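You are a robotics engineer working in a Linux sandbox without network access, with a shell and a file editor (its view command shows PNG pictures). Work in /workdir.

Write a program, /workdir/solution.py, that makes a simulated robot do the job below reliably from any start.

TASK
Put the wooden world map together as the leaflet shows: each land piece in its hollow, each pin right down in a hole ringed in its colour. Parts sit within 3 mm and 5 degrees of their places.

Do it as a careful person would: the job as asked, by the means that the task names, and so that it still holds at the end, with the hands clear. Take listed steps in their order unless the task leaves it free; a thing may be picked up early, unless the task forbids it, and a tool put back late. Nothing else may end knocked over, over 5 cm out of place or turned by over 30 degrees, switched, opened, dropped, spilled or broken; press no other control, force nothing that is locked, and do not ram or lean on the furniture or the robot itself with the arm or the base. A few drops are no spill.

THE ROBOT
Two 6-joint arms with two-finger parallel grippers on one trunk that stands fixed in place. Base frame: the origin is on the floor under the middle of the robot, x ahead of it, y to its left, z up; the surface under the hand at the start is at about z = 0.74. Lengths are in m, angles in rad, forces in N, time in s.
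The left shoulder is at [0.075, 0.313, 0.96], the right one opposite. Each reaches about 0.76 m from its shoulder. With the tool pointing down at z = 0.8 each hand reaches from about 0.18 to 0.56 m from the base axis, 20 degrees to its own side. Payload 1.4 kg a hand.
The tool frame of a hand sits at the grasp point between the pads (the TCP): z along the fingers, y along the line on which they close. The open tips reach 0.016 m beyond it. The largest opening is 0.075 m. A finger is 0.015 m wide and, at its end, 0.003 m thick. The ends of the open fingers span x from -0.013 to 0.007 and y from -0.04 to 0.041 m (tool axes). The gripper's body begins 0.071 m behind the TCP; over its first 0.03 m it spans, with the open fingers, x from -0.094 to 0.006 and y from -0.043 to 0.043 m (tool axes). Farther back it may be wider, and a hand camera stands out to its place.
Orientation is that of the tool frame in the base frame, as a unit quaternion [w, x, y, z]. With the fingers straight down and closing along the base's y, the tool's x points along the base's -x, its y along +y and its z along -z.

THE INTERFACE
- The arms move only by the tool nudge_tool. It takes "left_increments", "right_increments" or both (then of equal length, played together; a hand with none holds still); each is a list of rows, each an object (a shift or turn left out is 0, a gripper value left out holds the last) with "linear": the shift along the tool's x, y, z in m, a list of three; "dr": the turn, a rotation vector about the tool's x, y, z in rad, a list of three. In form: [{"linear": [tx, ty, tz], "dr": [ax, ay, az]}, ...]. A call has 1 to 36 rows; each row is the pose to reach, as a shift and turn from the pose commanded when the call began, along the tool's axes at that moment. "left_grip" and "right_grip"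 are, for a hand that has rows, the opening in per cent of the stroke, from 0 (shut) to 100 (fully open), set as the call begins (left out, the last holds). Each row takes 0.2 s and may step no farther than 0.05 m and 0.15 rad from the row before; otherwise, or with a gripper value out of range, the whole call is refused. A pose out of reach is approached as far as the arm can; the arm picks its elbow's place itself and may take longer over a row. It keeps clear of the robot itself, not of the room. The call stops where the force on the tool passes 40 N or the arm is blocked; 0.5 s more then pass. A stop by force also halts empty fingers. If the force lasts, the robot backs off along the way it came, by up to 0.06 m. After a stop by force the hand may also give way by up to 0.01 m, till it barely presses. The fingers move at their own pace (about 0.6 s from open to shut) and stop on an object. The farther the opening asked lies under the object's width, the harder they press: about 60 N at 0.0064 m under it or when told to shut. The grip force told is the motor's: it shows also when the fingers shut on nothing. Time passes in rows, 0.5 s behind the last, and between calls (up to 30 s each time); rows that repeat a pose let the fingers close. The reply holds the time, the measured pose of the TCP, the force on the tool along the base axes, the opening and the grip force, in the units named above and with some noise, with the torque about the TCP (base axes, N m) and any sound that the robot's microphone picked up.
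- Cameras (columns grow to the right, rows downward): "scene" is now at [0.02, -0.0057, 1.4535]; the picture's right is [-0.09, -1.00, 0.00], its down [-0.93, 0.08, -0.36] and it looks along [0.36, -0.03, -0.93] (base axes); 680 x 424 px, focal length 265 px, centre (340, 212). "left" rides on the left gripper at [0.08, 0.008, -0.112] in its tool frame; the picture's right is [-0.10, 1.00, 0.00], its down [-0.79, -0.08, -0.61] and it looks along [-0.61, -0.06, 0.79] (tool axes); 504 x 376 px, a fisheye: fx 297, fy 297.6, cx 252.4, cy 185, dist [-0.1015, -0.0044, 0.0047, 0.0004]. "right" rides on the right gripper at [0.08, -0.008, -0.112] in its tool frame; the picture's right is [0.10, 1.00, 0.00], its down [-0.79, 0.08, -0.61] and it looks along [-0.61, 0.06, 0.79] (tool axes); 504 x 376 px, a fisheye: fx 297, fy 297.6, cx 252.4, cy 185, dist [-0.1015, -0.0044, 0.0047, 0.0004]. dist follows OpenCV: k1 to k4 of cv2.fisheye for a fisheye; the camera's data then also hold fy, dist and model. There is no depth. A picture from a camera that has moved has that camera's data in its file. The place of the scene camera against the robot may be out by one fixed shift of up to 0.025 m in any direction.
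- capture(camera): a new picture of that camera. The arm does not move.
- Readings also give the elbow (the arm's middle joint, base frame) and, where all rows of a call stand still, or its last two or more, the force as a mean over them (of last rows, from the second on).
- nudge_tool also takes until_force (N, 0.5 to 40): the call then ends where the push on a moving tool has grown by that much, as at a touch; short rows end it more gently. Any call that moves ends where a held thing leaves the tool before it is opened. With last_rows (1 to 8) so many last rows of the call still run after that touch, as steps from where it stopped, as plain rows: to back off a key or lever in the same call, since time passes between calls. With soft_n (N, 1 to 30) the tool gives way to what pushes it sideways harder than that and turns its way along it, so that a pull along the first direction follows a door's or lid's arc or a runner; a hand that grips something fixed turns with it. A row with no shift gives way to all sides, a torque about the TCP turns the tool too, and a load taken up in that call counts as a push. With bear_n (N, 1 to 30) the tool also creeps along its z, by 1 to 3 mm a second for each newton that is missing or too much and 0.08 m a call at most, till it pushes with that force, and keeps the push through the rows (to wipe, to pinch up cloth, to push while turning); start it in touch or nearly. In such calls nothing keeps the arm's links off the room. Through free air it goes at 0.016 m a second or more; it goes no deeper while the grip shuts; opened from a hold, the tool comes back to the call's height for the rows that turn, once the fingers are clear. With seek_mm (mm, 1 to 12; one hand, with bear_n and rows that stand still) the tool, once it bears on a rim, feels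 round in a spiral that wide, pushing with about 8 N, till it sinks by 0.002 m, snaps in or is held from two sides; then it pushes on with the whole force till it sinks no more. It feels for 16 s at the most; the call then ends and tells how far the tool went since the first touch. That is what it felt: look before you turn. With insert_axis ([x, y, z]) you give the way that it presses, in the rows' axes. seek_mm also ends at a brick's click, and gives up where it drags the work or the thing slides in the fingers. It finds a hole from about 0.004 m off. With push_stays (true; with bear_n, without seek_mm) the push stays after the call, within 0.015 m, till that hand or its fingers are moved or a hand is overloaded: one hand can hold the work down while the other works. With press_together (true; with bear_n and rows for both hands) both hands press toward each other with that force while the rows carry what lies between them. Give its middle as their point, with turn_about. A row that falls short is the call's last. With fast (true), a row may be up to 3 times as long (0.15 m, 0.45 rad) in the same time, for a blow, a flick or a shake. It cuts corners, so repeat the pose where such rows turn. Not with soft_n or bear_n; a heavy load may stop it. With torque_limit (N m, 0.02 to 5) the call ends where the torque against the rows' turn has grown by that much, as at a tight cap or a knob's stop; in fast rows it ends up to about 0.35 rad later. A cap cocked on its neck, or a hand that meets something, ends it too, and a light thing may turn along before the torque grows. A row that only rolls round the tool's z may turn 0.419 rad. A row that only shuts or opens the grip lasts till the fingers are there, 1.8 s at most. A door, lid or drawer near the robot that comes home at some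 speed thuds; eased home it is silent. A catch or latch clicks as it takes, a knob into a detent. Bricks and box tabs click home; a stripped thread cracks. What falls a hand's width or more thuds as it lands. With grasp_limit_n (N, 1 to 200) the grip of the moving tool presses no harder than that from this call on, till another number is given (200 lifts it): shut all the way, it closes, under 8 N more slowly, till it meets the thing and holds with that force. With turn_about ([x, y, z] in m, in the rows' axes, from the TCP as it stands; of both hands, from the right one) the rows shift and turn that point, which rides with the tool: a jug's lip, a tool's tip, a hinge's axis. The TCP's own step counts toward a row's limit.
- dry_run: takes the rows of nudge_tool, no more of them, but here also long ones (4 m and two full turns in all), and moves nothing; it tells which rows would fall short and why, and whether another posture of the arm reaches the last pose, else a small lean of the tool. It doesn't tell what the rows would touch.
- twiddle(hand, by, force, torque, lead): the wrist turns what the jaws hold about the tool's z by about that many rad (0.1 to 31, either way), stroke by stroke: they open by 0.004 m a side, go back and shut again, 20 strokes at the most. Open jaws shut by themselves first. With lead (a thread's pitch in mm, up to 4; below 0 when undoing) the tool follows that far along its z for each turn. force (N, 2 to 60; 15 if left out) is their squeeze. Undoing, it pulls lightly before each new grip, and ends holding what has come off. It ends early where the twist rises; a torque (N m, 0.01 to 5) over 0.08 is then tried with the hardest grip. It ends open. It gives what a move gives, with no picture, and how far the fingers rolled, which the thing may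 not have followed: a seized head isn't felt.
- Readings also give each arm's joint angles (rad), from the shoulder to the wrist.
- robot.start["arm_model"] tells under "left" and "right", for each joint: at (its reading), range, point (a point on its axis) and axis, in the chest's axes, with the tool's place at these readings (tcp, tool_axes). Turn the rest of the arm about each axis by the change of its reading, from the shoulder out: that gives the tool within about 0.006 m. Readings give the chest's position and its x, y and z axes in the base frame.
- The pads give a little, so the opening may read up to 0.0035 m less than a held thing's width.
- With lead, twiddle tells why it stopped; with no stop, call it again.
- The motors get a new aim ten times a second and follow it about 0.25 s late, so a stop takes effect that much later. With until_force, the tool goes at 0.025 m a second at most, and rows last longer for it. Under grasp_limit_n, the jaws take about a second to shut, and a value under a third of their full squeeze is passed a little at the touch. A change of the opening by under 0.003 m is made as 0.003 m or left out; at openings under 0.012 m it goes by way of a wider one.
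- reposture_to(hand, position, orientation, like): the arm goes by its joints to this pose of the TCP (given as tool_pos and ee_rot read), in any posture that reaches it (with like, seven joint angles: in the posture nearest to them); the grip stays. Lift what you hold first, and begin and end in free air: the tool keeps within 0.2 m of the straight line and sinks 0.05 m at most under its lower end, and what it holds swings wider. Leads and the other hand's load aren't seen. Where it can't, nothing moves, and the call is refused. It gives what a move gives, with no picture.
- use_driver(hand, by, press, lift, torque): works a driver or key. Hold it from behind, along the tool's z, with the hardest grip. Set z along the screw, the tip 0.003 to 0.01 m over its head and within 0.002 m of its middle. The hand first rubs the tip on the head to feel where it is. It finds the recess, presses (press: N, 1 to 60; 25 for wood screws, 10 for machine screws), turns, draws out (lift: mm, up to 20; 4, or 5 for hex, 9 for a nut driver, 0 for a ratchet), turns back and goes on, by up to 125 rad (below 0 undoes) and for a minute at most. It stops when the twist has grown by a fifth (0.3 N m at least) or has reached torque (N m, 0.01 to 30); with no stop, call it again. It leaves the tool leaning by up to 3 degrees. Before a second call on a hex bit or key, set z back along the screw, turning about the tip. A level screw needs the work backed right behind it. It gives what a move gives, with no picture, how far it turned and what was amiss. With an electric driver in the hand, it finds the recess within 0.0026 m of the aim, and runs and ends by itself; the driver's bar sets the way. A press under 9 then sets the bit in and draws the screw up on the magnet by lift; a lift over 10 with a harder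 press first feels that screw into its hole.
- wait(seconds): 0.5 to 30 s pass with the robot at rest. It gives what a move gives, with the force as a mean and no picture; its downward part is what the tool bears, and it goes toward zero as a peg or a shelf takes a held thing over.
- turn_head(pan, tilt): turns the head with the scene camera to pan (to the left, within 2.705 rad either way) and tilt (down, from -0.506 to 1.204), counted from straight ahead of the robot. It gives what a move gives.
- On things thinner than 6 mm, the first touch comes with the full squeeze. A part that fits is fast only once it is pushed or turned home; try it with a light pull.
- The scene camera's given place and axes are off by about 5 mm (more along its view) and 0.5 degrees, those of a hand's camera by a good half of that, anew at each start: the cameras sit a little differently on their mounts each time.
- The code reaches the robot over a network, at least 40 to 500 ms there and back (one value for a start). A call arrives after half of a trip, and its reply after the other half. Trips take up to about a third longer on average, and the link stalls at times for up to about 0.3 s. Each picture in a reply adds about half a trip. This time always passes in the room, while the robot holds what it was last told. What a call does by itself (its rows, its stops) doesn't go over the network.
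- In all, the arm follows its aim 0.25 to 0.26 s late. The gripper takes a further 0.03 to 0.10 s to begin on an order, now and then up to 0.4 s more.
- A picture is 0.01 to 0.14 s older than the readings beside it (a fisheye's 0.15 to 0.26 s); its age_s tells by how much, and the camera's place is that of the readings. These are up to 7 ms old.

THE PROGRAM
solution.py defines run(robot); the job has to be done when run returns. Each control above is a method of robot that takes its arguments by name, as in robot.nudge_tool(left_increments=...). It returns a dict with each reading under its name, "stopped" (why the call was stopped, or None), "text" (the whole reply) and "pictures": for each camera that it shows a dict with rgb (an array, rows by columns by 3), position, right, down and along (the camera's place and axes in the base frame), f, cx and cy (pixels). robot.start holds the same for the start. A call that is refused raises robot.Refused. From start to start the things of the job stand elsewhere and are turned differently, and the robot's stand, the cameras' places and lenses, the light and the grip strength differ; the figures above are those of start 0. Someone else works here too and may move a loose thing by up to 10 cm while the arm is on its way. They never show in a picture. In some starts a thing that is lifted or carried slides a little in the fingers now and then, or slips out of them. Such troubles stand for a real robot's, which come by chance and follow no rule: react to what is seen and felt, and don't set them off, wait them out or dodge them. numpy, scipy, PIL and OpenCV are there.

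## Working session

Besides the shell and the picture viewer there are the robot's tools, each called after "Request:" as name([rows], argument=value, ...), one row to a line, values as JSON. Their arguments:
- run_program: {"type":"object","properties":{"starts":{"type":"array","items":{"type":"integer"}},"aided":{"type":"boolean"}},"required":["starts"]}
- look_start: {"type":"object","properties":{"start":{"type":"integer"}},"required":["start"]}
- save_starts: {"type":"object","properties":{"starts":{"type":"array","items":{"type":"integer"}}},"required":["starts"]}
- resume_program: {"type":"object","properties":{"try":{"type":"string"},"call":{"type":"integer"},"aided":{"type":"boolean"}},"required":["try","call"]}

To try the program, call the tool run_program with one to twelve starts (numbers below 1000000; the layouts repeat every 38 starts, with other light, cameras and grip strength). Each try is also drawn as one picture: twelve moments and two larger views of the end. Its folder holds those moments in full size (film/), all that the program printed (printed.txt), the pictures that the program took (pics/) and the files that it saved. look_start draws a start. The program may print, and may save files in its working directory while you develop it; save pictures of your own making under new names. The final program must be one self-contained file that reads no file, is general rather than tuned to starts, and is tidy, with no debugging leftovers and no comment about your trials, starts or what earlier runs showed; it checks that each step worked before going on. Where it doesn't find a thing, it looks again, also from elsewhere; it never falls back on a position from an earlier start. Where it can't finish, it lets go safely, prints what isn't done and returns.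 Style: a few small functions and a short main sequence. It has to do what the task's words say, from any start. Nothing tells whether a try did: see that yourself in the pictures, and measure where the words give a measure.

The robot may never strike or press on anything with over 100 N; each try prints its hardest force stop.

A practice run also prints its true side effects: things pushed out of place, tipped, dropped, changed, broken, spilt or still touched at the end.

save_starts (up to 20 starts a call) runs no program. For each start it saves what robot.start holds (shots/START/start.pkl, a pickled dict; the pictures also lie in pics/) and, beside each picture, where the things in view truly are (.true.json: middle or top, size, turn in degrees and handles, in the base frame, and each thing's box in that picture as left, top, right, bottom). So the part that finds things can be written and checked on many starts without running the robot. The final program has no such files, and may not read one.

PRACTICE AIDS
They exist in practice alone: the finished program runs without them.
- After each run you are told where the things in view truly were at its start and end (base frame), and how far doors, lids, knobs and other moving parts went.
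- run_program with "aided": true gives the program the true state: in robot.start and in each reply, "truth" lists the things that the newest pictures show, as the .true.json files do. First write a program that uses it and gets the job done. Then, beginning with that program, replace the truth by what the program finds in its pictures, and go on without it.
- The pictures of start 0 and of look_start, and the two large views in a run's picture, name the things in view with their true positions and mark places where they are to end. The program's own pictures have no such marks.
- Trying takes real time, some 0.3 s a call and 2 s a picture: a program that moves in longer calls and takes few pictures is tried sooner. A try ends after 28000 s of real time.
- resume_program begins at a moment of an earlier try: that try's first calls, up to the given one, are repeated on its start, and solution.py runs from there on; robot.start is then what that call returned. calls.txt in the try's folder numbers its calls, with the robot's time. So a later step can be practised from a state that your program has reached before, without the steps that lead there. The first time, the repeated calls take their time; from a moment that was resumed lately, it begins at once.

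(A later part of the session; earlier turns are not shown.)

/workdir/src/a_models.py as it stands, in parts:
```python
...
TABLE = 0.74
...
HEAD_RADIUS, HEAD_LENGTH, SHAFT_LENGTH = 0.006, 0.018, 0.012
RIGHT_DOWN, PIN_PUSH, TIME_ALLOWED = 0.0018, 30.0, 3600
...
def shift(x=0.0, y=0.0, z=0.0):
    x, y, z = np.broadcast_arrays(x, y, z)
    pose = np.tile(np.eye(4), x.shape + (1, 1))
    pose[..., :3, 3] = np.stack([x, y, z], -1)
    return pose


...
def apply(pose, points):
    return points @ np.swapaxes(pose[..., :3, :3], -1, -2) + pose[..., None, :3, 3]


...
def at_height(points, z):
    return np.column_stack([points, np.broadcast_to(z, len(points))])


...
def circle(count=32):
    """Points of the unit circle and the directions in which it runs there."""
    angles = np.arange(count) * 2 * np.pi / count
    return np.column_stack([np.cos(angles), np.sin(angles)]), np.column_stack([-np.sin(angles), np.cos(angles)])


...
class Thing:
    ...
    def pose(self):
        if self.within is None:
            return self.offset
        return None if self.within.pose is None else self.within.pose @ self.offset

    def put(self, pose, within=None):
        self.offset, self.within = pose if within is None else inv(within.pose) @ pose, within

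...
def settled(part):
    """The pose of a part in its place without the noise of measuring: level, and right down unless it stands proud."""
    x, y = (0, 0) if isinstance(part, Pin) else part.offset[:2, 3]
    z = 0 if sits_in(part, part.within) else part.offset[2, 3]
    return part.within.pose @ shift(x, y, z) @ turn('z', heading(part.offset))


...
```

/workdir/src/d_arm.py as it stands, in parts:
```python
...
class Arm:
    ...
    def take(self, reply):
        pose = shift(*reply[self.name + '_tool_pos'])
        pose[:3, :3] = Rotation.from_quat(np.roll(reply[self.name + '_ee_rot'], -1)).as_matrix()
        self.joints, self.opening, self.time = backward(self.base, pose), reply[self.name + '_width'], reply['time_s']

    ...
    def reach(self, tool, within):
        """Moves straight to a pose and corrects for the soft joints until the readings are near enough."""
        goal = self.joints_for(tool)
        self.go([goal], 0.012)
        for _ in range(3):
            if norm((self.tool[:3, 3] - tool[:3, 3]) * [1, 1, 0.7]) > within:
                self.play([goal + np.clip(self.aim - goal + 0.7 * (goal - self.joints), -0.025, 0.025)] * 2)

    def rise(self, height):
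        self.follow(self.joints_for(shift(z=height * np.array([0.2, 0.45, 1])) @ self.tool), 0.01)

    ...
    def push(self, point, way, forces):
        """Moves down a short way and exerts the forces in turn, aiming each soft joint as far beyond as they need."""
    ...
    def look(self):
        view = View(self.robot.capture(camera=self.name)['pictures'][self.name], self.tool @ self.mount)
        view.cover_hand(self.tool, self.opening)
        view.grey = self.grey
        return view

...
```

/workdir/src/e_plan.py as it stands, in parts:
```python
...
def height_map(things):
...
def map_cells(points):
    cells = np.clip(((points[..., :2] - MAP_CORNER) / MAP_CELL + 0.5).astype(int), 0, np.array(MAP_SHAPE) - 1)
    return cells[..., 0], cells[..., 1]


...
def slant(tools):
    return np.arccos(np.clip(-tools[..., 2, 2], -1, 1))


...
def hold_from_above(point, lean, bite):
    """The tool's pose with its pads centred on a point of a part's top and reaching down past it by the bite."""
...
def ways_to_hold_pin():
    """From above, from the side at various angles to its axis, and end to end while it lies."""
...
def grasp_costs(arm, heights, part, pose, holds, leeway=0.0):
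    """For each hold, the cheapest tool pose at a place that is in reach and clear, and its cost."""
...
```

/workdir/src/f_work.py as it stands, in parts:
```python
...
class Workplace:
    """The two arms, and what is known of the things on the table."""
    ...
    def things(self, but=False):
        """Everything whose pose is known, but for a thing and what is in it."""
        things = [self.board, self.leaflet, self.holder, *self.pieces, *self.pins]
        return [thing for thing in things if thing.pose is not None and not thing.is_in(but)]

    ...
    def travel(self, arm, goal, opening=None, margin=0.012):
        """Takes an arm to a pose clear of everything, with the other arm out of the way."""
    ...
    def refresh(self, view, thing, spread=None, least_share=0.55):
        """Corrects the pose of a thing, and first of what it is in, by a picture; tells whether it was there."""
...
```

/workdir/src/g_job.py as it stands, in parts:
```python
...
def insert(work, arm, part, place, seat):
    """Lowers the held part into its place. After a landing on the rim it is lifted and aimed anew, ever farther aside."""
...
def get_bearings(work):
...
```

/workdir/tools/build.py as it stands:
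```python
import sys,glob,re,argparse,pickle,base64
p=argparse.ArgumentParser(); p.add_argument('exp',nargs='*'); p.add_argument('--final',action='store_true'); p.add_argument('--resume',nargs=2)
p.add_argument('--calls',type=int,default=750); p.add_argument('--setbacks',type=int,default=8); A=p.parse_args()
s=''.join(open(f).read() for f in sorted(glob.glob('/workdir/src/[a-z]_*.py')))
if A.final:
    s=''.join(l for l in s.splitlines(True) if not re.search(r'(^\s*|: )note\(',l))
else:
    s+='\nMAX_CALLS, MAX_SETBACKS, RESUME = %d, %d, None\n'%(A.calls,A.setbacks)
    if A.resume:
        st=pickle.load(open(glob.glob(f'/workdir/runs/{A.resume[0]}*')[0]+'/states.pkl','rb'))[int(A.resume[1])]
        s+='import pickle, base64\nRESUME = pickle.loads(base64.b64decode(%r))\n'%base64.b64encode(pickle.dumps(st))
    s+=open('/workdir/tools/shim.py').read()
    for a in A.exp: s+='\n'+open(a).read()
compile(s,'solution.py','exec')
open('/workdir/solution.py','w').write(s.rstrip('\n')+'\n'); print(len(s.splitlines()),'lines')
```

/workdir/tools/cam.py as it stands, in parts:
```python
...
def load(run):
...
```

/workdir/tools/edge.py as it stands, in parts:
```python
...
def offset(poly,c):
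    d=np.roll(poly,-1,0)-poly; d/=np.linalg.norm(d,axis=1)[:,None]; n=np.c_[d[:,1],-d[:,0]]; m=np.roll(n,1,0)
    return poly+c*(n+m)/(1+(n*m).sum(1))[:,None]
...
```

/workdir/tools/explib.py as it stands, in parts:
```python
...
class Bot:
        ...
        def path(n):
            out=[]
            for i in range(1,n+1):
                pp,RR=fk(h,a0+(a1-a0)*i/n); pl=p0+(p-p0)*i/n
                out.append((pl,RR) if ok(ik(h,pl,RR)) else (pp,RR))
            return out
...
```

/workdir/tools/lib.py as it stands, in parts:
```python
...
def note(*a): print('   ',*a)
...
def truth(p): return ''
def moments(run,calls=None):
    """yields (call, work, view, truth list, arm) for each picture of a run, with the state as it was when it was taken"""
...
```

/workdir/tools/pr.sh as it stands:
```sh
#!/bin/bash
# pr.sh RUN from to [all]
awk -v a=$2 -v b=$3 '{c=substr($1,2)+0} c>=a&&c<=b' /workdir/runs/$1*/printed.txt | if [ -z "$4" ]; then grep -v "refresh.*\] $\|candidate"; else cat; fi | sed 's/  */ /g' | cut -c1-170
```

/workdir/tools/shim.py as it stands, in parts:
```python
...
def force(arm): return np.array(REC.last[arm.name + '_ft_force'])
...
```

```bash
cd /workdir && tools/pr.sh 025_start263 480 560 | head -80; grep -n BRING runs/025_start263/printed.txt
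```

```text
 [481 p157 t1147] INSERT red pin [-0.13 0.18 -1.35] [-7.16 7.13 6.75] [-1. 0.9 -0.1] T[0.346, -0.012] [0.756, 0.786] t1
 [488 p158 t1170] CHECK red pin [ 0.42 -0.42 -0.65] app 0.8 top -0.5 ang 48 T[0.346, -0.012] [0.756, 0.786] t1
 [492 p159 t1177] CHECK Greenland [-0.59 -1.76 -0.17] app 1.6 top -0.5 ang 47 T[0.384, -0.097] [0.754, 0.768] t0
 [492 p159 t1177] pins []
 [494 p160 t1182] CHECK South America [-0.76 -0.58 -0.99] app 1.3 top -0.7 ang 48 T[0.253, -0.068] [0.754, 0.768] t0
 [494 p160 t1182] CHECK green pin [-0.13 -0.06 -0.09] app 0.2 top -0.1 ang 50 T[0.265, -0.07] [0.756, 0.786] t1
 [494 p160 t1182] pins ['green']
 [496 p161 t1186] CHECK North America [ 0.19 -0.99 -0.61] app 1.2 top -0.2 ang 47 T[0.349, -0.014] [0.754, 0.786] t0
 [496 p161 t1186] CHECK blue pin [ 0.06 -0.07 -0.53] app 0.4 top -0.4 ang 45 T[0.341, -0.043] [0.756, 0.786] t1
 [496 p161 t1186] CHECK red pin [ 0.37 -0.36 -0.86] app 0.9 top -0.6 ang 49 T[0.346, -0.012] [0.756, 0.786] t1
 [496 p161 t1186] pins ['red', 'blue']
 [500 p162 t1207] CHECK Australia [ 0.55 0.48 -0.68] app 1.0 top -0.6 ang 48 T[0.226, -0.291] [0.754, 0.768] t0
 [500 p162 t1207] CHECK blue pin [ 0.47 -0.15 1.94] app 1.6 top 1.4 ang 50 T[0.228, -0.292] [0.759, 0.79] t5
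 [500 p162 t1207] pins ['blue']
 [505 p163 t1228] CHECK Europe [-0.38 -0.23 -0.42] app 0.6 top -0.1 ang 47 T[0.352, -0.176] [0.754, 0.768] t0
 [505 p163 t1228] CHECK red pin [-0.01 0. -0.73] app 0.6 top -0.5 ang 47 T[0.351, -0.19] [0.756, 0.786] t0
 [505 p163 t1228] pins ['red']
 [507 p164 t1231] CHECK Africa [-0.36 -0.52 -0.05] app 0.6 top 0.2 ang 48 T[0.276, -0.159] [0.754, 0.786] t0
 [507 p164 t1231] refresh yellow pin 1.00 [-0.03 0.06 -0.13 0.15 0.55 -0.03] UNSEEN
 [507 p164 t1231] refresh yellow pin 0.40 [-0.02 0.04 -0. -0.52 -0.31 -0. ] UNSEEN
 [507 p164 t1231] pins ['yellow']
 [509 p165 t1234] CHECK yellow pin [-0.05 -0.01 -0.51] app 0.4 top -0.4 ang 47 T[0.25, -0.167] [0.756, 0.786] t0
 [511 p166 t1237] CHECK Asia [-0.38 0.72 -0.57] app 0.6 top 0.3 ang 47 T[0.325, -0.271] [0.754, 0.786] t0
 [511 p166 t1237] CHECK green pin [ 0.3 -0.05 -0.61] app 0.6 top -0.4 ang 48 T[0.31, -0.273] [0.756, 0.786] t0
 [511 p166 t1237] refresh yellow pin 0.91 [ 0.01 0.21 -0.46 0.19 0.36 0.01] UNSEEN
 [511 p166 t1237] refresh yellow pin 0.62 [-0. -0.09 -1.55 0.84 -0.13 0. ] UNSEEN
 [511 p166 t1237] pins ['yellow', 'green']
 [513 p167 t1240] refresh yellow pin 1.00 [ 0.02 0.29 -0.99 0.06 0.44 -0.01] UNSEEN
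 [513 p167 t1240] refresh yellow pin 0.42 [-0.03 0.04 4.03 0.26 -0.09 0. ] UNSEEN
 [515 p168 t1247] CHECK yellow pin [0.07 0.04 0.03] app 0.1 top 0.0 ang 47 T[0.307, -0.233] [0.756, 0.786] t0
 [515 p168 t1247] BRING blue pin hole in Australia cpu 31
 [515 p168 t1247] plan blue pin left to hole in Australia [ 0.23 -0.29] cost 3.10 hold 4 lean 0.75 leeway 0.0
 [522 p169 t1274] SHORT out of reach, approached as far as the arm can: row 16
 [523 p169 t1276] SHORT out of reach, approached as far as the arm can: row 8
 [523 p169 t1276] PUSHED [ 0.36 146.23 103.79 292.44 50.59 2.93] [-1.0, -3.2, 18.1]
 [525 p169 t1282] RESYNC [ -1.14 -9.22 0.72 29.53 -3.11 -18.88]
 [528 p170 t1286] CHECK blue pin [ 0.72 -0.23 -0.9 ] app 1.0 top -0.6 ang 47 T[0.228, -0.293] [0.757, 0.788] t7
 [534 p171 t1309] CHECK Greenland [-0.51 -1.71 -0.22] app 1.6 top -0.4 ang 47 T[0.384, -0.097] [0.754, 0.768] t0
 [534 p171 t1309] pins []
 [536 p172 t1314] CHECK South America [-0.58 -0.98 -0.52] app 1.3 top -0.5 ang 48 T[0.253, -0.068] [0.754, 0.768] t0
 [536 p172 t1314] CHECK green pin [-0.04 -0.02 -0.93] app 0.7 top -0.7 ang 49 T[0.265, -0.07] [0.756, 0.786] t1
 [536 p172 t1314] pins ['green']
 [538 p173 t1318] CHECK North America [ 0.24 -0.92 -0.67] app 1.2 top -0.3 ang 47 T[0.349, -0.014] [0.754, 0.786] t0
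 [538 p173 t1318] CHECK blue pin [ 0.05 -0.07 -0.57] app 0.4 top -0.4 ang 45 T[0.341, -0.043] [0.756, 0.786] t1
 [538 p173 t1318] CHECK red pin [ 0.37 -0.35 -0.83] app 0.8 top -0.6 ang 49 T[0.346, -0.012] [0.756, 0.786] t1
 [538 p173 t1318] pins ['red', 'blue']
 [542 p174 t1339] CHECK Australia [ 0.65 -0.14 -0.48] app 0.8 top -0.3 ang 47 T[0.226, -0.293] [0.754, 0.768] t0
 [542 p174 t1339] CHECK blue pin [ 0.84 -0.26 -0.66] app 1.0 top -0.5 ang 49 T[0.228, -0.293] [0.757, 0.788] t7
 [542 p174 t1339] pins ['blue']
 [547 p175 t1360] CHECK Europe [-0.33 -0.37 -0.31] app 0.6 top -0.1 ang 47 T[0.352, -0.176] [0.754, 0.768] t0
 [547 p175 t1360] CHECK red pin [-0.1 0. -0.73] app 0.6 top -0.5 ang 47 T[0.351, -0.19] [0.756, 0.786] t0
 [547 p175 t1360] pins ['red']
 [549 p176 t1363] CHECK Africa [-0.35 -0.66 0.03] app 0.6 top 0.2 ang 48 T[0.276, -0.159] [0.754, 0.786] t0
 [549 p176 t1363] refresh yellow pin 1.00 [-0.05 0.1 -0.33 -0.95 0.09 -0.02] UNSEEN
 [549 p176 t1363] refresh yellow pin 0.38 [-0.02 0.04 0. 0.1 0.01 -0. ] UNSEEN
 [549 p176 t1363] pins ['yellow']
 [551 p177 t1366] CHECK yellow pin [ 0.16 0.04 -0.49] app 0.4 top -0.3 ang 47 T[0.25, -0.167] [0.756, 0.786] t0
 [553 p178 t1369] CHECK Asia [-0.39 0.95 -0.68] app 0.7 top 0.3 ang 47 T[0.325, -0.271] [0.754, 0.786] t0
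 [553 p178 t1369] CHECK green pin [ 0.37 -0.06 -0.72] app 0.7 top -0.5 ang 48 T[0.31, -0.273] [0.756, 0.786] t0
 [553 p178 t1369] refresh yellow pin 0.98 [ 0. 0.05 -0.59 0.01 0.26 0.02] UNSEEN
 [553 p178 t1369] refresh yellow pin 0.68 [ 0. -0.03 -1.56 0.46 -0.2 -0.01] UNSEEN
 [553 p178 t1369] pins ['yellow', 'green']
 [555 p179 t1372] CHECK yellow pin [ 0.23 -0.03 -0.9 ] app 0.7 top -0.6 ang 48 T[0.307, -0.233] [0.756, 0.786] t0
11:   [46 p21 t127] BRING Greenland hollow cpu 14
38:   [69 p29 t180] BRING South America hollow cpu 15
89:   [112 p45 t278] BRING North America hollow cpu 16
112:   [141 p53 t345] BRING Australia hollow cpu 17
140:   [169 p62 t410] BRING Europe hollow cpu 18
166:   [197 p71 t472] BRING Africa hollow cpu 19
189:   [219 p79 t516] BRING Asia hollow cpu 20
212:   [241 p87 t559] BRING blue pin hole in Australia cpu 21
255:   [278 p96 t638] BRING green pin hole in Asia cpu 22
297:   [313 p106 t730] BRING yellow pin hole in Asia cpu 23
338:   [344 p115 t812] BRING yellow pin hole in Africa cpu 24
372:   [371 p123 t880] BRING red pin hole in Europe cpu 25
406:   [399 p131 t954] BRING green pin hole in South America cpu 26
440:   [428 p139 t1023] BRING blue pin hole in North America cpu 27
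474:   [455 p147 t1090] BRING red pin hole in North America cpu 27
637:   [515 p168 t1247] BRING blue pin hole in Australia cpu 31
```

```bash
cd /workdir && (python tools/t_plan.py $(seq 0 37) 107 108 109 117 120 122 124 126 127 134 > /tmp/tplan.txt 2>&1 &) ; sleep 5; echo started
```

```text
started
```

```bash
cd /workdir && cat > tools/x_neg.py <<'EOF'
def _run(robot):
    work = Workplace(robot); get_bearings(work)
    for name, colour, lean in (('Australia', 'blue', -0.2), ('Asia', 'green', -0.2), ('Asia', 'yellow', -0.4), ('Africa', 'yellow', -0.2), ('Europe', 'red', -0.4), ('South America', 'green', -0.2), ('Australia', 'blue', -0.4)):
        pin = [p for p in work.pins if p.colour == colour and p.within.within.name == name][0]
        def report(tag, arm):
            arm.look(); note('X', tag, name, lean, (arm.tool[:3, 3] - t0) * 1000, force(arm), truth(pin), truth(pin.within.within))
        hold = hold_from_above(np.array([0, 0, HEAD_LENGTH]), lean, 0.0006)
        arm = work.arms[1]
        pin.put(settled(pin), pin.within)
        tools, costs = grasp_costs(arm, height_map(work.things(but=pin)), pin, pin.pose, (hold[None], np.array([-0.013])))
        if not np.isfinite(costs[0]): note('X none', name, lean); continue
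        tool = tools[0]
        try:
            work.travel(arm, shift(z=0.03) @ tool, 0.0)
            before = pin.pose
            work.refresh(arm.look(), pin.within)
            tool = shift(*(pin.pose - before)[:3, 3]) @ tool; t0 = tool[:3, 3]
            arm.reach(shift(z=0.004) @ tool, 0.0013); report('over', arm)
            rocking = 7 * np.array([[0, 0], *circle(5)[0], [1, 0], [0, 0]])
            arm.push(pin.pose[:3, 3] + [0, 0, HEAD_LENGTH], 0.007 + pin.offset[2, 3], at_height(rocking, -PIN_PUSH)); report('pressed', arm)
            arm.rise(0.03); report('up', arm)
        except Setback as e: note('X setback', e)
EOF
python tools/build.py tools/x_neg.py --resume 025_start263 515 --calls 200
```

```text
1641 lines
```

Request:
resume_program(try="025_start263", call=515, aided=true)

```text
start 263: the program ran to its end; ended at 1390 s after 80 calls; force stops 0; side effects: none; picture: runs/026_start263/film.png
truly, at the start (base frame, m): map board middle [0.296, -0.148, 0.749], turned -95.0 degrees; north america piece middle [0.209, 0.239, 0.756], turned -81.0 degrees; south america piece middle [0.348, 0.318, 0.747], turned 136.0 degrees; greenland piece middle [0.316, 0.158, 0.747], turned -73.0 degrees; africa piece middle [0.352, -0.496, 0.756], turned -98.0 degrees; europe piece middle [0.494, -0.526, 0.747], turned 125.0 degrees; asia piece middle [0.159, -0.497, 0.756], turned -88.0 degrees; australia piece middle [0.46, -0.376, 0.747], turned 97.0 degrees; blue map pin middle [0.449, 0.258, 0.761], turned -97.0 degrees; green map pin middle [0.444, 0.223, 0.761], turned -97.0 degrees; red map pin middle [0.44, 0.187, 0.761], turned -97.0 degrees; yellow map pin middle [0.435, 0.151, 0.761], turned -97.0 degrees; blue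 map pin middle [0.484, 0.254, 0.761], turned -97.0 degrees; green map pin middle [0.48, 0.218, 0.761], turned -97.0 degrees; red map pin middle [0.475, 0.183, 0.761], turned -97.0 degrees; yellow map pin middle [0.471, 0.147, 0.761], turned -97.0 degrees
truly, at the end (base frame, m): map board middle [0.296, -0.148, 0.749], turned -95.0 degrees; north america piece middle [0.349, -0.014, 0.77], turned -95.0 degrees; south america piece middle [0.253, -0.068, 0.761], turned -95.0 degrees; greenland piece middle [0.384, -0.097, 0.761], turned -95.0 degrees; africa piece middle [0.276, -0.159, 0.77], turned -95.0 degrees; europe piece middle [0.352, -0.176, 0.761], turned -95.0 degrees; asia piece middle [0.325, -0.271, 0.77], turned -96.0 degrees; australia piece middle [0.226, -0.292, 0.761], turned -95.0 degrees; blue map pin middle [0.228, -0.292, 0.771], turned -169.0 degrees; green map pin middle [0.31, -0.272, 0.771], turned -155.0 degrees; red map pin middle [0.352, -0.19, 0.771], turned -135.0 degrees; yellow map pin middle [0.309, -0.233, 0.771], turned -136.0 degrees; blue map pin middle [0.341, -0.043, 0.771], turned -146.0 degrees; green map pin middle [0.265, -0.069, 0.771], turned -156.0 degrees; red map pin middle [0.346, -0.012, 0.771], turned -143.0 degrees; yellow map pin middle [0.25, -0.167, 0.771], turned -145.0 degrees
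                                                                                                                                                                                                                                                                                                                                                                                                                                                                                                                                                                                                                                                                                                                                                                                                                                                                                                                                                                                                                                                                                                                                                                                                                                                                                                                                                                                                                                                                                                                                                                                                                                                                                                                                                                                                                                                                                                                                                                                                                                                                                                                                                                                                                                                                                                                                                                                                                                                                                                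                              
real 398 s, cpu 3 s, setbacks 0 undone ['the blue pin of Australia']
```

```bash
cd /workdir; grep -v refresh runs/026_start263/printed.txt | sed 's/  */ /g' | cut -c1-190; cat /tmp/tplan.txt
```

```text
 [5 p2 t1256] X over Australia -0.2 [-0.25 -0.53 4.17] [-1.2 0.3 0.2] T[0.228, -0.292] [0.759, 0.79] t5 T[0.226, -0.291] [0.754, 0.768] t0
 [7 p2 t1265] PUSHED [ 1.23 62.47 30.3 -256.84 7.82 -2.61] [0.5, -0.2, 28.2]
 [9 p3 t1267] X pressed Australia -0.2 [-1.28 -1.65 -1.68] [1.3 0.8 1.9] T[0.227, -0.293] [0.756, 0.786] t1 T[0.226, -0.292] [0.754, 0.768] t0
 [11 p4 t1269] X up Australia -0.2 [-3.32 -1.5 27.38] [-0.3 0.5 -0.4] T[0.227, -0.293] [0.756, 0.786] t1 T[0.226, -0.292] [0.754, 0.768] t0
 [16 p6 t1275] X over Asia -0.2 [-0.73 -0.27 4.34] [-0.6 -0.8 1. ] T[0.31, -0.273] [0.756, 0.786] t0 T[0.325, -0.271] [0.754, 0.786] t0
 [18 p6 t1285] PUSHED [ 1.23 96.61 34.75 -256.34 -2.71 -0.62] [1.5, -1.1, 29.6]
 [20 p7 t1286] X pressed Asia -0.2 [ 0.35 -0.95 1.18] [-1.6 -0.3 2.4] T[0.31, -0.273] [0.756, 0.786] t0 T[0.325, -0.271] [0.754, 0.786] t0
 [22 p8 t1289] X up Asia -0.2 [-1.68 -0.7 30.2 ] [-0.2 1.3 0.5] T[0.31, -0.273] [0.756, 0.786] t0 T[0.325, -0.271] [0.754, 0.786] t0
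 [27 p10 t1296] X over Asia -0.4 [0. 0.46 4.57] [ 0.4 -0.2 0.2] T[0.307, -0.233] [0.756, 0.786] t0 T[0.325, -0.271] [0.754, 0.786] t0
 [29] STOPPED stopped in row 6 (right hand): the arm was blocked (hand on something outside); the commanded pose is now the measured one
 [29 p10 t1302] PUSHED [0. 0. 0. 0. 0. 0.] [0.3, -0.3, -0.2]
 [31 p11 t1303] X pressed Asia -0.4 [-1.16 -0.16 0.87] [-1.5 -0.8 0.9] T[0.307, -0.233] [0.756, 0.786] t0 T[0.325, -0.271] [0.754, 0.786] t0
 [32 p11 t1306] RESYNC [14.82 0.35 -7.66 2.02 60.75 -3.54]
 [34 p12 t1307] X up Asia -0.4 [-0.53 0.44 32.15] [ 0.6 0.2 -0.5] T[0.309, -0.233] [0.756, 0.786] t0 T[0.325, -0.271] [0.754, 0.786] t0
 [39 p14 t1314] X over Africa -0.2 [-0.13 0.04 4.1 ] [ 0. 0.3 -0.4] T[0.25, -0.167] [0.756, 0.786] t0 T[0.276, -0.159] [0.754, 0.786] t0
 [41 p14 t1323] PUSHED [ 0.16 86.33 36.86 -257.15 -1.85 -1.2 ] [-0.1, -0.6, 30.7]
 [43 p15 t1324] X pressed Africa -0.2 [1.54 0.56 0.64] [0.1 0.7 0.9] T[0.25, -0.167] [0.756, 0.786] t0 T[0.276, -0.159] [0.754, 0.786] t0
 [45 p16 t1327] X up Africa -0.2 [ 1.76 0.31 30.68] [ 0. -0.2 -1.3] T[0.25, -0.167] [0.756, 0.786] t0 T[0.276, -0.159] [0.754, 0.786] t0
 [50 p18 t1334] X over Europe -0.4 [0.35 0.84 4.86] [0.1 0.4 0.4] T[0.351, -0.19] [0.756, 0.786] t0 T[0.352, -0.176] [0.754, 0.768] t0
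 [52 p18 t1344] PUSHED [ -1.51 108.78 39.35 -317.3 155.62 3.01] [0.4, -0.4, 27.8]
 [54 p19 t1346] X pressed Europe -0.4 [1.74 3.75 0.71] [0.4 0.8 1. ] T[0.352, -0.19] [0.756, 0.786] t0 T[0.352, -0.176] [0.754, 0.768] t0
 [56 p20 t1349] X up Europe -0.4 [ 1.15 3.64 30.69] [-0.6 -0.8 -2.2] T[0.352, -0.19] [0.756, 0.786] t0 T[0.352, -0.176] [0.754, 0.768] t0
 [62 p22 t1356] X over South America -0.2 [-0.66 -0.19 3.22] [-0.7 -0.6 0.1] T[0.265, -0.07] [0.756, 0.786] t1 T[0.253, -0.068] [0.754, 0.768] t0
 [64 p22 t1366] PUSHED [ -3.42 111.58 48.77 -257.91 23. 1.49] [0.1, 0.0, 29.2]
 [66 p23 t1368] X pressed South America -0.2 [1.75 2.93 0.19] [-2. -1.8 0.7] T[0.265, -0.069] [0.756, 0.786] t0 T[0.253, -0.068] [0.754, 0.768] t0
 [68 p24 t1370] X up South America -0.2 [ 2.35 2.84 29.95] [0.4 0.2 0.4] T[0.265, -0.069] [0.756, 0.786] t0 T[0.253, -0.068] [0.754, 0.768] t0
 [73 p26 t1378] X over Australia -0.4 [ 0.77 -0.49 4.22] [ 0. 0.6 -0.7] T[0.227, -0.293] [0.756, 0.786] t0 T[0.226, -0.292] [0.754, 0.768] t0
 [75] STOPPED stopped in row 6 (right hand): the arm was blocked (hand on something outside); the commanded pose is now the measured one
 [75 p26 t1384] PUSHED [0. 0. 0. 0. 0. 0.] [0.4, 0.3, -0.8]
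 [77 p27 t1385] X pressed Australia -0.4 [ 3.24 -2.14 -1.88] [-1.2 -0.3 0.4] T[0.227, -0.292] [0.756, 0.786] t2 T[0.226, -0.292] [0.754, 0.768] t0
 [78 p27 t1388] RESYNC [ 23.03 -0.83 -9.65 6.77 103.99 -2.37]
 [80 p28 t1389] X up Australia -0.4 [ 2.46 -1.47 29.33] [ 0.9 0.1 -1.2] T[0.228, -0.292] [0.756, 0.786] t2 T[0.226, -0.292] [0.754, 0.768] t0
 
real 398 s, cpu 3 s, setbacks 0 undone ['the blue pin of Australia']
0 2s Aus:R34>34s R0>0 | yel? | yel? | red? | red?
1 2s gre/Asi:L40>40
2 1s 
3 2s blu/Aus:L45>45 | gre/Asi:L45>45
4 1s 
5 3s blu/Aus:L40>40 | gre/Asi:L40>40
6 1s 
7 2s yel/Afr:L30>30s L30>60
8 3s blu/Aus:L0>0s R45>45 | gre/Asi:L40>40
9 5s gre/Asi:L40>40 | yel/Asi:L!=9>9s R!50>40 | yel? | red? | gre? | blu? | red?
10 2s blu/Aus:L40>40 | gre/Asi:L40>40
11 1s 
12 1s 
13 2s blu/Aus:L40>40 | gre/Asi:L40>40
14 3s blu/Aus:L45>45 | gre/Asi:L50>50 | yel/Asi:L40>40
15 2s 
16 1s 
17 4s blu/Aus:L0>0s R45>45 | yel/Asi:R!50>40
18 3s Sou:L0>0s R17>17 | Nor:L0>0s R0>0
19 1s 
20 5s yel/Asi:L!0>0s R!50>40 | yel/Afr:L30>60
21 2s blu/Aus:L40>40 | gre/Asi:L45>45
22 4s yel/Asi:L!0>0s L!50>40
23 3s Aus:R50>50s R0>0 | gre/Asi:L40>40
24 2s blu/Aus:L0>0s R45>45 | yel?
25 4s Gre:R34>34s R0>0 | blu/Aus:L40>40 | gre/Asi:L40>40 | yel?
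26 4s Sou:L23>23s L0>0 | blu/Aus:L0>0s R45>45 | gre/Asi:L40>40
27 7s Eur:R34>34s R0>0 | blu/Aus:L0>0h R34>34 | gre/Asi:L0>0h R34>34 | yel/Asi:L!0>0s R!50>40 | yel?
28 2s blu/Aus:L40>40 | gre/Asi:L40>40
29 1s 
30 1s 
31 2s Aus:R43>43s R0>0
32 2s blu/Aus:R45>45 | gre/Asi:R40>40
33 2s Aus:R43>43s R0>0
34 6s Gre:L0>0s R17>17 | blu/Aus:L45>45 | gre/Asi:L50>50 | yel/Asi:L40>40 | yel? | red/Eur:L40>40 | red?
35 1s blu/Aus:L40>40
36 2s Aus:R50>50s R0>0
37 2s blu/Aus:L50>50 | gre/Asi:R40>40
107 2s yel/Afr:L30>30s L30>60
108 2s blu/Aus:R45>45 | gre/Asi:L40>40
109 6s gre/Asi:L40>40 | yel/Asi:L!=9>9s R!50>40 | yel? | red? | gre? | blu? | red?
117 6s blu/Aus:L0>0s R45>45 | yel/Asi:L!15>15s R!50>40
120 3s yel/Asi:L!50>40 | yel/Afr:L30>60
122 4s yel/Asi:L!0>0s R!50>40
124 2s blu/Aus:L0>0s R45>45 | yel?
126 5s Sou:L23>23s L0>0 | blu/Aus:L0>0s R45>45 | gre/Asi:L40>40
127 7s Eur:R34>34s R0>0 | blu/Aus:L0>0h R34>34 | gre/Asi:L0>0h R34>34 | yel/Asi:L!15>15s R!50>40 | yel?
134 6s Gre:L0>0s R17>17 | blu/Aus:L45>45 | gre/Asi:L50>50 | yel/Asi:L40>40 | yel? | red/Eur:L40>40 | red?
```

```bash
cd /workdir && grep -H "plan .* pin" runs/0{17,18,19,2}*/printed.txt | awk '{for(i=1;i<=NF;i++) if($i=="hold") h=$(i+1); if (h>6) print}' | sed 's/  */ /g; s/runs.//; s/.printed.txt//' | cut -c1-150 | awk '{k=$1 $6 $(NF-4); if(!(k in s)){s[k]=1; print}}' | head -70; python - <<'EOF'
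import sys; sys.path.insert(0,'/workdir/tools')
from lib import *
for k,(h,w,c) in enumerate(ways_to_hold_pin()):
    if k<26: print(k, '%.0f'%np.degrees(np.arctan2(h[0,2],-h[2,2])), end='; ')
EOF
```

```text
017_start1: [275 p106 t490] plan green pin left to hole in Asia [ 0.39 -0.24] cost 1.81 hold 14 lean 0.87
017_start2: [238 p91 t453] plan blue pin left to hole in Australia [ 0.34 -0.18] cost 2.37 hold 11 lean 0.45
017_start2: [250 p93 t485] plan blue pin left to hole in Australia [ 0.34 -0.18] cost 2.43 hold 10 lean 0.78
017_start2: [277 p100 t534] plan blue pin left to hole in Australia [ 0.33 -0.18] cost 2.00 hold 14 lean 0.70
017_start3: [232 p92 t488] plan blue pin left to hole in Australia [ 0.32 -0.32] cost 1.80 hold 14 lean 0.88
017_start7: [227 p86 t444] plan blue pin right to spot on the table [ 0.57 -0.32] cost 6.43 hold 44 lean 0.45
017_start7: [253 p94 t480] plan blue pin right to spot on the table [ 0.57 -0.32] cost 6.41 hold 44 lean 0.45
017_start7: [288 p106 t545] plan blue pin right to hole in Australia [ 0.3 -0.21] cost 2.00 hold 10 lean 0.78
017_start8: [243 p94 t448] plan green pin left to hole in Asia [ 0.42 -0.22] cost 1.80 hold 14 lean 0.88
018_start20: [278 p111 t520] plan yellow pin left to hole in Asia [ 0.41 -0.06] cost 2.44 hold 10 lean 0.78
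018_start20: [308 p121 t578] plan yellow pin left to hole in pin holder [0.59 0.36] cost 4.18 hold 9 lean 0.70
018_start22: [348 p137 t746] plan yellow pin left to spot on the table [0.29 0.23] cost 6.06 hold 34 lean 0.15
018_start22: [367 p141 t784] plan yellow pin left to hole in Africa [ 0.27 -0.06] cost 1.94 hold 14 lean 0.70
018_start22: [392 p147 t846] plan yellow pin left to hole in Africa [ 0.27 -0.06] cost 2.46 hold 14 lean 0.70
018_start22: [420 p153 t914] plan yellow pin left to hole in Africa [ 0.27 -0.06] cost 2.90 hold 14 lean 0.70
018_start22: [443 p158 t973] plan yellow pin left to hole in Africa [ 0.27 -0.06] cost 3.36 hold 14 lean 0.70
018_start22: [463 p162 t1025] plan yellow pin right to spot on the table [ 0.27 -0.31] cost 9.15 hold 58 lean 0.15
018_start22: [482 p166 t1064] plan yellow pin right to hole in Africa [ 0.27 -0.06] cost 3.75 hold 14 lean 0.70
018_start34: [252 p95 t484] plan blue pin left to hole in Australia [ 0.36 -0.28] cost 1.78 hold 14 lean 0.87
018_start34: [276 p103 t533] plan green pin left to hole in Asia [ 0.45 -0.26] cost 1.80 hold 14 lean 0.87
018_start34: [303 p112 t580] plan yellow pin left to hole in Asia [ 0.45 -0.22] cost 1.78 hold 14 lean 0.87
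018_start34: [336 p124 t636] plan yellow pin left to hole in Africa [ 0.38 -0.16] cost 2.23 hold 10 lean 0.78
018_start34: [381 p140 t730] plan red pin left to hole in Europe [ 0.48 -0.17] cost 1.80 hold 14 lean 0.87
018_start9: [238 p93 t514] plan green pin left to hole in Asia [ 0.37 -0.25] cost 1.80 hold 14 lean 0.87
018_start9: [280 p107 t620] plan green pin left to spot on the table [0.27 0.34] cost 4.66 hold 16 lean 0.00
018_start9: [337 p128 t754] plan green pin left to hole in Asia [ 0.38 -0.25] cost 2.15 hold 14 lean 0.70
018_start9: [380 p147 t867] plan green pin left to hole in Asia [ 0.38 -0.25] cost 2.27 hold 14 lean 0.70
018_start9: [404 p157 t929] plan green pin left to hole in Asia [ 0.38 -0.25] cost 2.46 hold 14 lean 0.70
018_start9: [428 p167 t991] plan green pin left to hole in Asia [ 0.38 -0.25] cost 2.93 hold 14 lean 0.70
023_start22: [371 p131 t853] plan yellow pin left to spot on the table [0.39 0.3 ] cost 5.49 hold 22 lean 0.26 leeway 0.0
023_start22: [400 p139 t923] plan yellow pin left to hole in pin holder [0.47 0.35] cost 3.27 hold 18 lean 0.70 leeway 0.0
023_start26: [269 p94 t513] plan blue pin left to hole in Australia [ 0.25 -0.33] cost 2.61 hold 7 lean 0.70 leeway 0.0
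023_start26: [306 p103 t600] plan green pin left to hole in Asia [ 0.33 -0.3 ] cost 2.75 hold 7 lean 0.69 leeway 0.0
023_start26: [500 p151 t1039] plan blue pin left to spot on the table [0.27 0.29] cost 4.66 hold 12 lean 0.00 leeway 0.0
023_start26: [531 p159 t1092] plan blue pin left to hole in pin holder [0.49 0.23] cost 3.56 hold 9 lean 0.70 leeway 0.0
023_start7: [406 p132 t862] plan yellow pin left to spot on the table [0.31 0.35] cost 5.96 hold 14 lean 0.52 leeway 0.0
023_start7: [425 p136 t898] plan yellow pin left to hole in pin holder [0.53 0.2 ] cost 3.28 hold 9 lean 0.70 leeway 0.0
023_start9: [324 p106 t758] plan green pin left to hole in Asia [ 0.38 -0.25] cost 2.21 hold 7 lean 0.69 leeway 0.0
024_start9: [13 p3 t989] plan yellow pin left to spot on the table [0.38 0.29] cost 8.57 hold 127 lean 0.45 leeway 0.0
024_start9: [35 p7 t1029] plan yellow pin left to hole in pin holder [0.54 0.27] cost 3.49 hold 9 lean 0.70 leeway 0.0
025_start252: [361 p142 t733] plan blue pin left to hole in pin holder [0.56 0.38] cost 4.10 hold 9 lean 0.70 leeway 0.0
025_start255: [391 p132 t799] plan yellow pin left to spot on the table [0.27 0.11] cost 5.81 hold 12 lean 0.00 leeway 0.0
025_start255: [413 p136 t841] plan yellow pin left to hole in Asia [ 0.39 -0.24] cost 4.09 hold 8 lean 0.79 leeway 0.0
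025_start263: [241 p87 t559] plan blue pin left to hole in Australia [ 0.23 -0.29] cost 5.51 hold 9 lean 0.87 leeway 0.0
0 0; 1 9; 2 17; 3 26; 4 34; 5 -11; 6 -23; 7 40; 8 45; 9 50; 10 60; 11 75; 12 90; 13 105; 14 120; 15 130; 16 -40; 17 -45; 18 -50; 19 -60; 20 -75; 21 -90; 22 -105; 23 -120; 24 -130; 25 -90; 
```

```bash
cd /workdir && for r in "023_start22 400 425" "023_start26 531 550" "023_start7 425 445" "024_start9 35 55" "025_start252 361 380" "025_start255 413 432"; do echo == $r; tools/pr.sh $r | grep "felt\| at \|width\|plan"; done
```

```text
== 023_start22 400 425
 [400 p139 t923] plan yellow pin left to hole in pin holder [0.47 0.35] cost 3.27 hold 18 lean 0.70 leeway 0.0
 [403] STOPPED stopped in row 11 (left hand): the force on the tool passed its limit at 40 N (the readings are from after the stop); the commanded pose is now the measure
 [403 p140 t931] SETBACK the left arm stopped: stopped in row 11 (left hand): the force on the tool passed its limit at 40 N (the readings are from after the stop); the c
 [407 p141 t940] plan yellow pin left to hole in pin holder [0.47 0.35] cost 4.31 hold 18 lean 0.70 leeway 0.0
 [411 p142 t950] felt 2.1
 [414 p143 t955] at [ 0.4 0.12 -0.5 2.31 -5.46 0.21] [ 0.6 -0.2 0.1]
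 [416 p143 t958] at [ 1.01 0.12 -0.43 2.3 -1.15 0.25] [-0.7 0.9 0.7]
 [417 p143 t960] width 12.0 10.3
== 023_start26 531 550
 [531 p159 t1092] plan blue pin left to hole in pin holder [0.49 0.23] cost 3.56 hold 9 lean 0.70 leeway 0.0
 [535 p160 t1103] felt 3.8
 [539 p161 t1108] at [ 0.35 -1.41 0.64 1.56 1.65 3.65] [ 1. -0.3 0.1]
 [543 p161 t1112] at [-0.46 0.02 0.11 6.27 0.58 -4.16] [ 0.1 -0.4 -0.7]
 [544 p161 t1114] width 12.0 10.1
== 023_start7 425 445
 [425 p136 t898] plan yellow pin left to hole in pin holder [0.53 0.2 ] cost 3.28 hold 9 lean 0.70 leeway 0.0
 [429 p137 t907] felt 3.5
 [432 p138 t912] at [ 0.52 -0.23 -1.6 1.1 -3.87 -1.65] [-0.5 0.9 1.9]
 [433 p138 t913] at [ 0.87 -0.37 -1.37 3.48 -3.05 -0.85] [1.1 1. 0.2]
 [434 p138 t914] width 12.0 10.2
== 024_start9 35 55
 [35 p7 t1029] plan yellow pin left to hole in pin holder [0.54 0.27] cost 3.49 hold 9 lean 0.70 leeway 0.0
 [40 p8 t1042] felt -0.6
 [43 p9 t1047] at [-0.01 -0.35 -1.41 6.23 -2.32 -3.21] [-1.3 0. 0.5]
 [44 p9 t1048] at [-0.24 -0.28 -1.27 4.21 -4.32 -2.67] [ 0.8 -0.2 0.4]
 [45 p9 t1050] width 12.0 10.6
== 025_start252 361 380
 [361 p142 t733] plan blue pin left to hole in pin holder [0.56 0.38] cost 4.10 hold 9 lean 0.70 leeway 0.0
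 [366 p143 t743] felt -2.1
 [369 p144 t748] at [ 0.68 0.11 -1.68 -0.86 -4.79 2.2 ] [-0.4 -0.9 0.3]
 [371 p144 t750] at [ 0.11 0.02 0.59 -3.19 -2. 1.35] [-3.3 -2.3 2.2]
 [372 p144 t751] width 12.0 10.5
== 025_start255 413 432
 [413 p136 t841] plan yellow pin left to hole in Asia [ 0.39 -0.24] cost 4.09 hold 8 lean 0.79 leeway 0.0
 [417 p137 t850] felt 14.8
 [420 p138 t855] at [ 0.96 -1.94 -1.71 1.74 -2.91 1.56] [ 2. -0.6 -0.4]
 [422 p138 t857] at [ 0.39 0. -0.21 -2.64 1.16 -2.82] [-1.5 -0.4 0.4]
 [423 p138 t858] width 12.0 0.0
 [428 p139 t869] plan yellow pin left to hole in Asia [ 0.39 -0.24] cost 4.46 hold 8 lean 0.79 leeway 0.0
 [432 p140 t879] felt 13.2
```

```bash
cd /workdir && cat > /tmp/rear.py <<'EOF'
import sys; sys.path.insert(0,'/workdir/tools')
from lib import *
for run,calls in (('025_start255',range(414,434)),('025_start252',range(362,374)),('023_start26',range(532,546)),('023_start7',range(426,436)),('023_start22',range(408,419))):
    start,log=pickle.load(open(f'/workdir/runs/{run}/log.pkl','rb'))
    done=False
    for c,w,v,T,a in moments(run,calls):
        if done: continue
        done=True
        H=height_map([t for t in w.things() if not (isinstance(t,Pin) and t.within is None)])
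        for i in calls:
            if log[i-1][0]!='nudge_tool' or a.name+'_increments' not in log[i-1][1]: continue
            a.take(log[i-1][2]); t=a.tool
            P=apply(t,np.array([[-0.0065,0,0.015],[-0.094,-0.043,-0.071],[-0.094,0.043,-0.071],[-0.1,-0.04,-0.048],[-0.1,0.04,-0.048],[0.1,0,-0.097]]))
            if P[0,2]<0.765: print(run,i,'slant %.0f'%np.degrees(slant(t)),'y.z %.2f'%t[2,1],(P[:,2]-TABLE)*1000,(H[map_cells(P)]-TABLE)*1000,P[1,:2],P[2,:2],log[i-1][2][a.name+'_ft_force'],'w %.0f'%(a.opening*1000))
EOF
python /tmp/rear.py
```

```text
025_start255 416 slant 45 y.z 0.01 [ 10.74   8.97   9.51 -11.47 -10.97 165.22] [0. 0. 0. 0. 0. 0.] [0.4  0.18] [0.34 0.24] [-1.1, 0.5, 8.1] w 25
025_start255 417 slant 45 y.z 0.01 [ 12.77  10.67  11.44  -9.74  -9.03 167.25] [0. 0. 0. 0. 0. 0.] [0.4  0.18] [0.34 0.24] [0.5, 0.6, 0.2] w 25
025_start255 421 slant 45 y.z 0.00 [ 16.15  14.83  14.9   -5.65  -5.59 170.65] [0. 0. 0. 0. 0. 0.] [0.4  0.18] [0.34 0.24] [0.1, -0.5, 1.2] w 25
025_start255 422 slant 45 y.z 0.00 [ 14.57  13.02  13.36  -7.44  -7.13 169.06] [0. 0. 0. 0. 0. 0.] [0.4  0.18] [0.34 0.24] [-1.5, -0.4, 0.4] w 25
025_start255 423 slant 45 y.z -0.00 [ 13.92  12.94  12.92  -7.57  -7.59 168.43] [0. 0. 0. 0. 0. 0.] [0.4  0.18] [0.34 0.24] [0.1, -0.1, -0.1] w 0
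025_start255 424 slant 45 y.z -0.00 [ 13.62  12.64  12.63  -7.87  -7.89 168.13] [0. 0. 0. 0. 0. 0.] [0.4  0.18] [0.34 0.24] [0.5, -0.2, 0.2] w 25
025_start255 425 slant 45 y.z -0.00 [ 13.62  12.63  12.46  -7.88  -8.03 168.13] [0. 0. 0. 0. 0. 0.] [0.4  0.18] [0.34 0.24] [-0.5, -0.3, 0.3] w 31
025_start255 431 slant 45 y.z 0.00 [ 10.87   8.92   9.33 -11.5  -11.12 165.35] [0. 0. 0. 0. 0. 0.] [0.4  0.18] [0.34 0.24] [-1.1, 1.2, 8.8] w 25
025_start255 432 slant 45 y.z 0.01 [ 12.59  10.41  11.03  -9.99  -9.42 167.06] [0. 0. 0. 0. 0. 0.] [0.4  0.17] [0.34 0.24] [-0.1, 0.5, 1.0] w 25
025_start252 364 slant 40 y.z -0.01 [  3.35  13.79  13.19  -7.75  -8.3  157.56] [0. 0. 0. 0. 0. 0.] [0.5 0.5] [0.42 0.51] [-0.2, -0.4, 1.3] w 26
025_start252 365 slant 40 y.z -0.00 [  2.85  12.95  12.73  -8.56  -8.76 157.07] [0. 0. 0. 0. 0. 0.] [0.5 0.5] [0.42 0.51] [0.0, -2.0, 1.8] w 26
025_start252 366 slant 40 y.z -0.00 [  3.05  13.15  12.93  -8.36  -8.56 157.27] [0. 0. 0. 0. 0. 0.] [0.5 0.5] [0.42 0.51] [-1.2, -1.3, 0.5] w 26
025_start252 369 slant 40 y.z -0.00 [ 24.17  34.45  34.38  12.92  12.86 178.38] [0. 0. 0. 0. 0. 0.] [0.5 0.5] [0.41 0.51] [-0.4, -0.9, 0.3] w 26
025_start252 370 slant 40 y.z -0.00 [  6.35  16.71  16.6   -4.82  -4.92 160.55] [0. 0. 0. 0. 0. 0.] [0.5 0.5] [0.42 0.51] [-0.6, -0.8, 1.0] w 26
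025_start252 371 slant 40 y.z 0.00 [  4.08  13.91  14.05  -7.58  -7.45 158.31] [0. 0. 0. 0. 0. 0.] [0.5 0.5] [0.41 0.51] [-3.3, -2.3, 2.2] w 26
025_start252 372 slant 40 y.z 0.00 [  3.89  13.36  13.56  -8.11  -7.92 158.15] [0. 0. 0. 0. 0. 0.] [0.5 0.5] [0.42 0.51] [-1.3, -0.2, 0.4] w 10
023_start26 534 slant 41 y.z -0.01 [  3.26  11.86  11.04  -9.52 -10.28 157.61] [0. 0. 0. 0. 0. 0.] [0.32 0.17] [0.38 0.23] [-0.8, -0.3, 6.6] w 25
023_start26 535 slant 41 y.z -0.01 [  5.25  13.53  12.7   -7.82  -8.59 159.62] [0. 0. 0. 0. 0. 0.] [0.32 0.17] [0.38 0.23] [0.1, -0.9, -0.2] w 25
023_start26 539 slant 40 y.z -0.00 [ 24.32  33.98  33.67  12.5   12.22 178.58] [0. 0. 0. 0. 0. 0.] [0.32 0.17] [0.38 0.23] [1.0, -0.3, 0.1] w 25
023_start26 540 slant 40 y.z -0.00 [  9.82  19.35  19.11  -2.11  -2.34 164.09] [0. 0. 0. 0. 0. 0.] [0.31 0.17] [0.38 0.23] [-0.5, 0.9, 0.0] w 25
023_start26 541 slant 40 y.z -0.00 [  6.5   16.3   16.11  -5.18  -5.36 160.75] [0. 0. 0. 0. 0. 0.] [0.32 0.17] [0.38 0.23] [-0.8, 0.4, 0.6] w 25
023_start26 542 slant 40 y.z -0.00 [  6.3   16.11  16.    -5.38  -5.48 160.54] [0. 0. 0. 0. 0. 0.] [0.32 0.17] [0.38 0.23] [-0.5, -1.2, 0.6] w 25
023_start26 543 slant 40 y.z -0.00 [  6.2   15.92  15.74  -5.56  -5.73 160.45] [0. 0. 0. 0. 0. 0.] [0.32 0.17] [0.38 0.23] [0.1, -0.4, -0.7] w 25
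023_start26 544 slant 40 y.z -0.00 [  5.7   15.61  15.49  -5.89  -6.   159.94] [0. 0. 0. 0. 0. 0.] [0.32 0.17] [0.38 0.23] [0.0, -0.2, -0.7] w 10
023_start7 428 slant 40 y.z -0.01 [  2.59  11.73  10.99  -9.7  -10.38 156.9 ] [0. 0. 0. 0. 0. 0.] [0.38 0.22] [0.44 0.28] [-2.4, -0.2, 7.1] w 24
023_start7 429 slant 40 y.z -0.01 [  3.39  12.53  11.79  -8.9   -9.58 157.7 ] [0. 0. 0. 0. 0. 0.] [0.38 0.22] [0.44 0.28] [-0.1, 0.0, 0.1] w 25
023_start7 432 slant 40 y.z 0.00 [ 24.29  34.48  34.5   12.96  12.98 178.49] [0. 0. 0. 0. 0. 0.] [0.38 0.22] [0.44 0.28] [-0.5, 0.9, 1.9] w 25
023_start7 433 slant 40 y.z -0.00 [  6.34  16.54  16.36  -4.98  -5.15 160.56] [0. 0. 0. 0. 0. 0.] [0.38 0.22] [0.44 0.28] [1.1, 1.0, 0.2] w 25
023_start7 434 slant 40 y.z -0.00 [  6.45  16.64  16.46  -4.88  -5.05 160.66] [0. 0. 0. 0. 0. 0.] [0.38 0.22] [0.44 0.28] [0.1, -0.7, 0.2] w 10
023_start22 410 slant 41 y.z -0.00 [  8.02 130.4  130.36 117.1  117.07  21.72] [0. 0. 0. 0. 0. 0.] [0.4  0.26] [0.4  0.34] [-17.0, -1.2, 28.8] w 26
023_start22 411 slant 42 y.z -0.00 [  8.43 130.87 130.82 117.7  117.65  21.15] [0. 0. 0. 0. 0. 0.] [0.4  0.26] [0.4  0.34] [-1.4, 0.2, 0.5] w 26
023_start22 415 slant 40 y.z -0.00 [  8.77 130.96 130.83 117.21 117.08  26.03] [0. 0. 0. 0. 0. 0.] [0.4  0.26] [0.4  0.34] [0.1, 0.1, -0.1] w 26
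023_start22 416 slant 40 y.z -0.00 [  9.07 131.27 131.14 117.52 117.39  26.32] [0. 0. 0. 0. 0. 0.] [0.4  0.25] [0.4  0.34] [-0.7, 0.9, 0.7] w 26
023_start22 417 slant 40 y.z -0.00 [  9.2  131.42 131.29 117.7  117.58  26.17] [0. 0. 0. 0. 0. 0.] [0.4  0.25] [0.4  0.34] [-0.6, -0.9, 1.0] w 10
```

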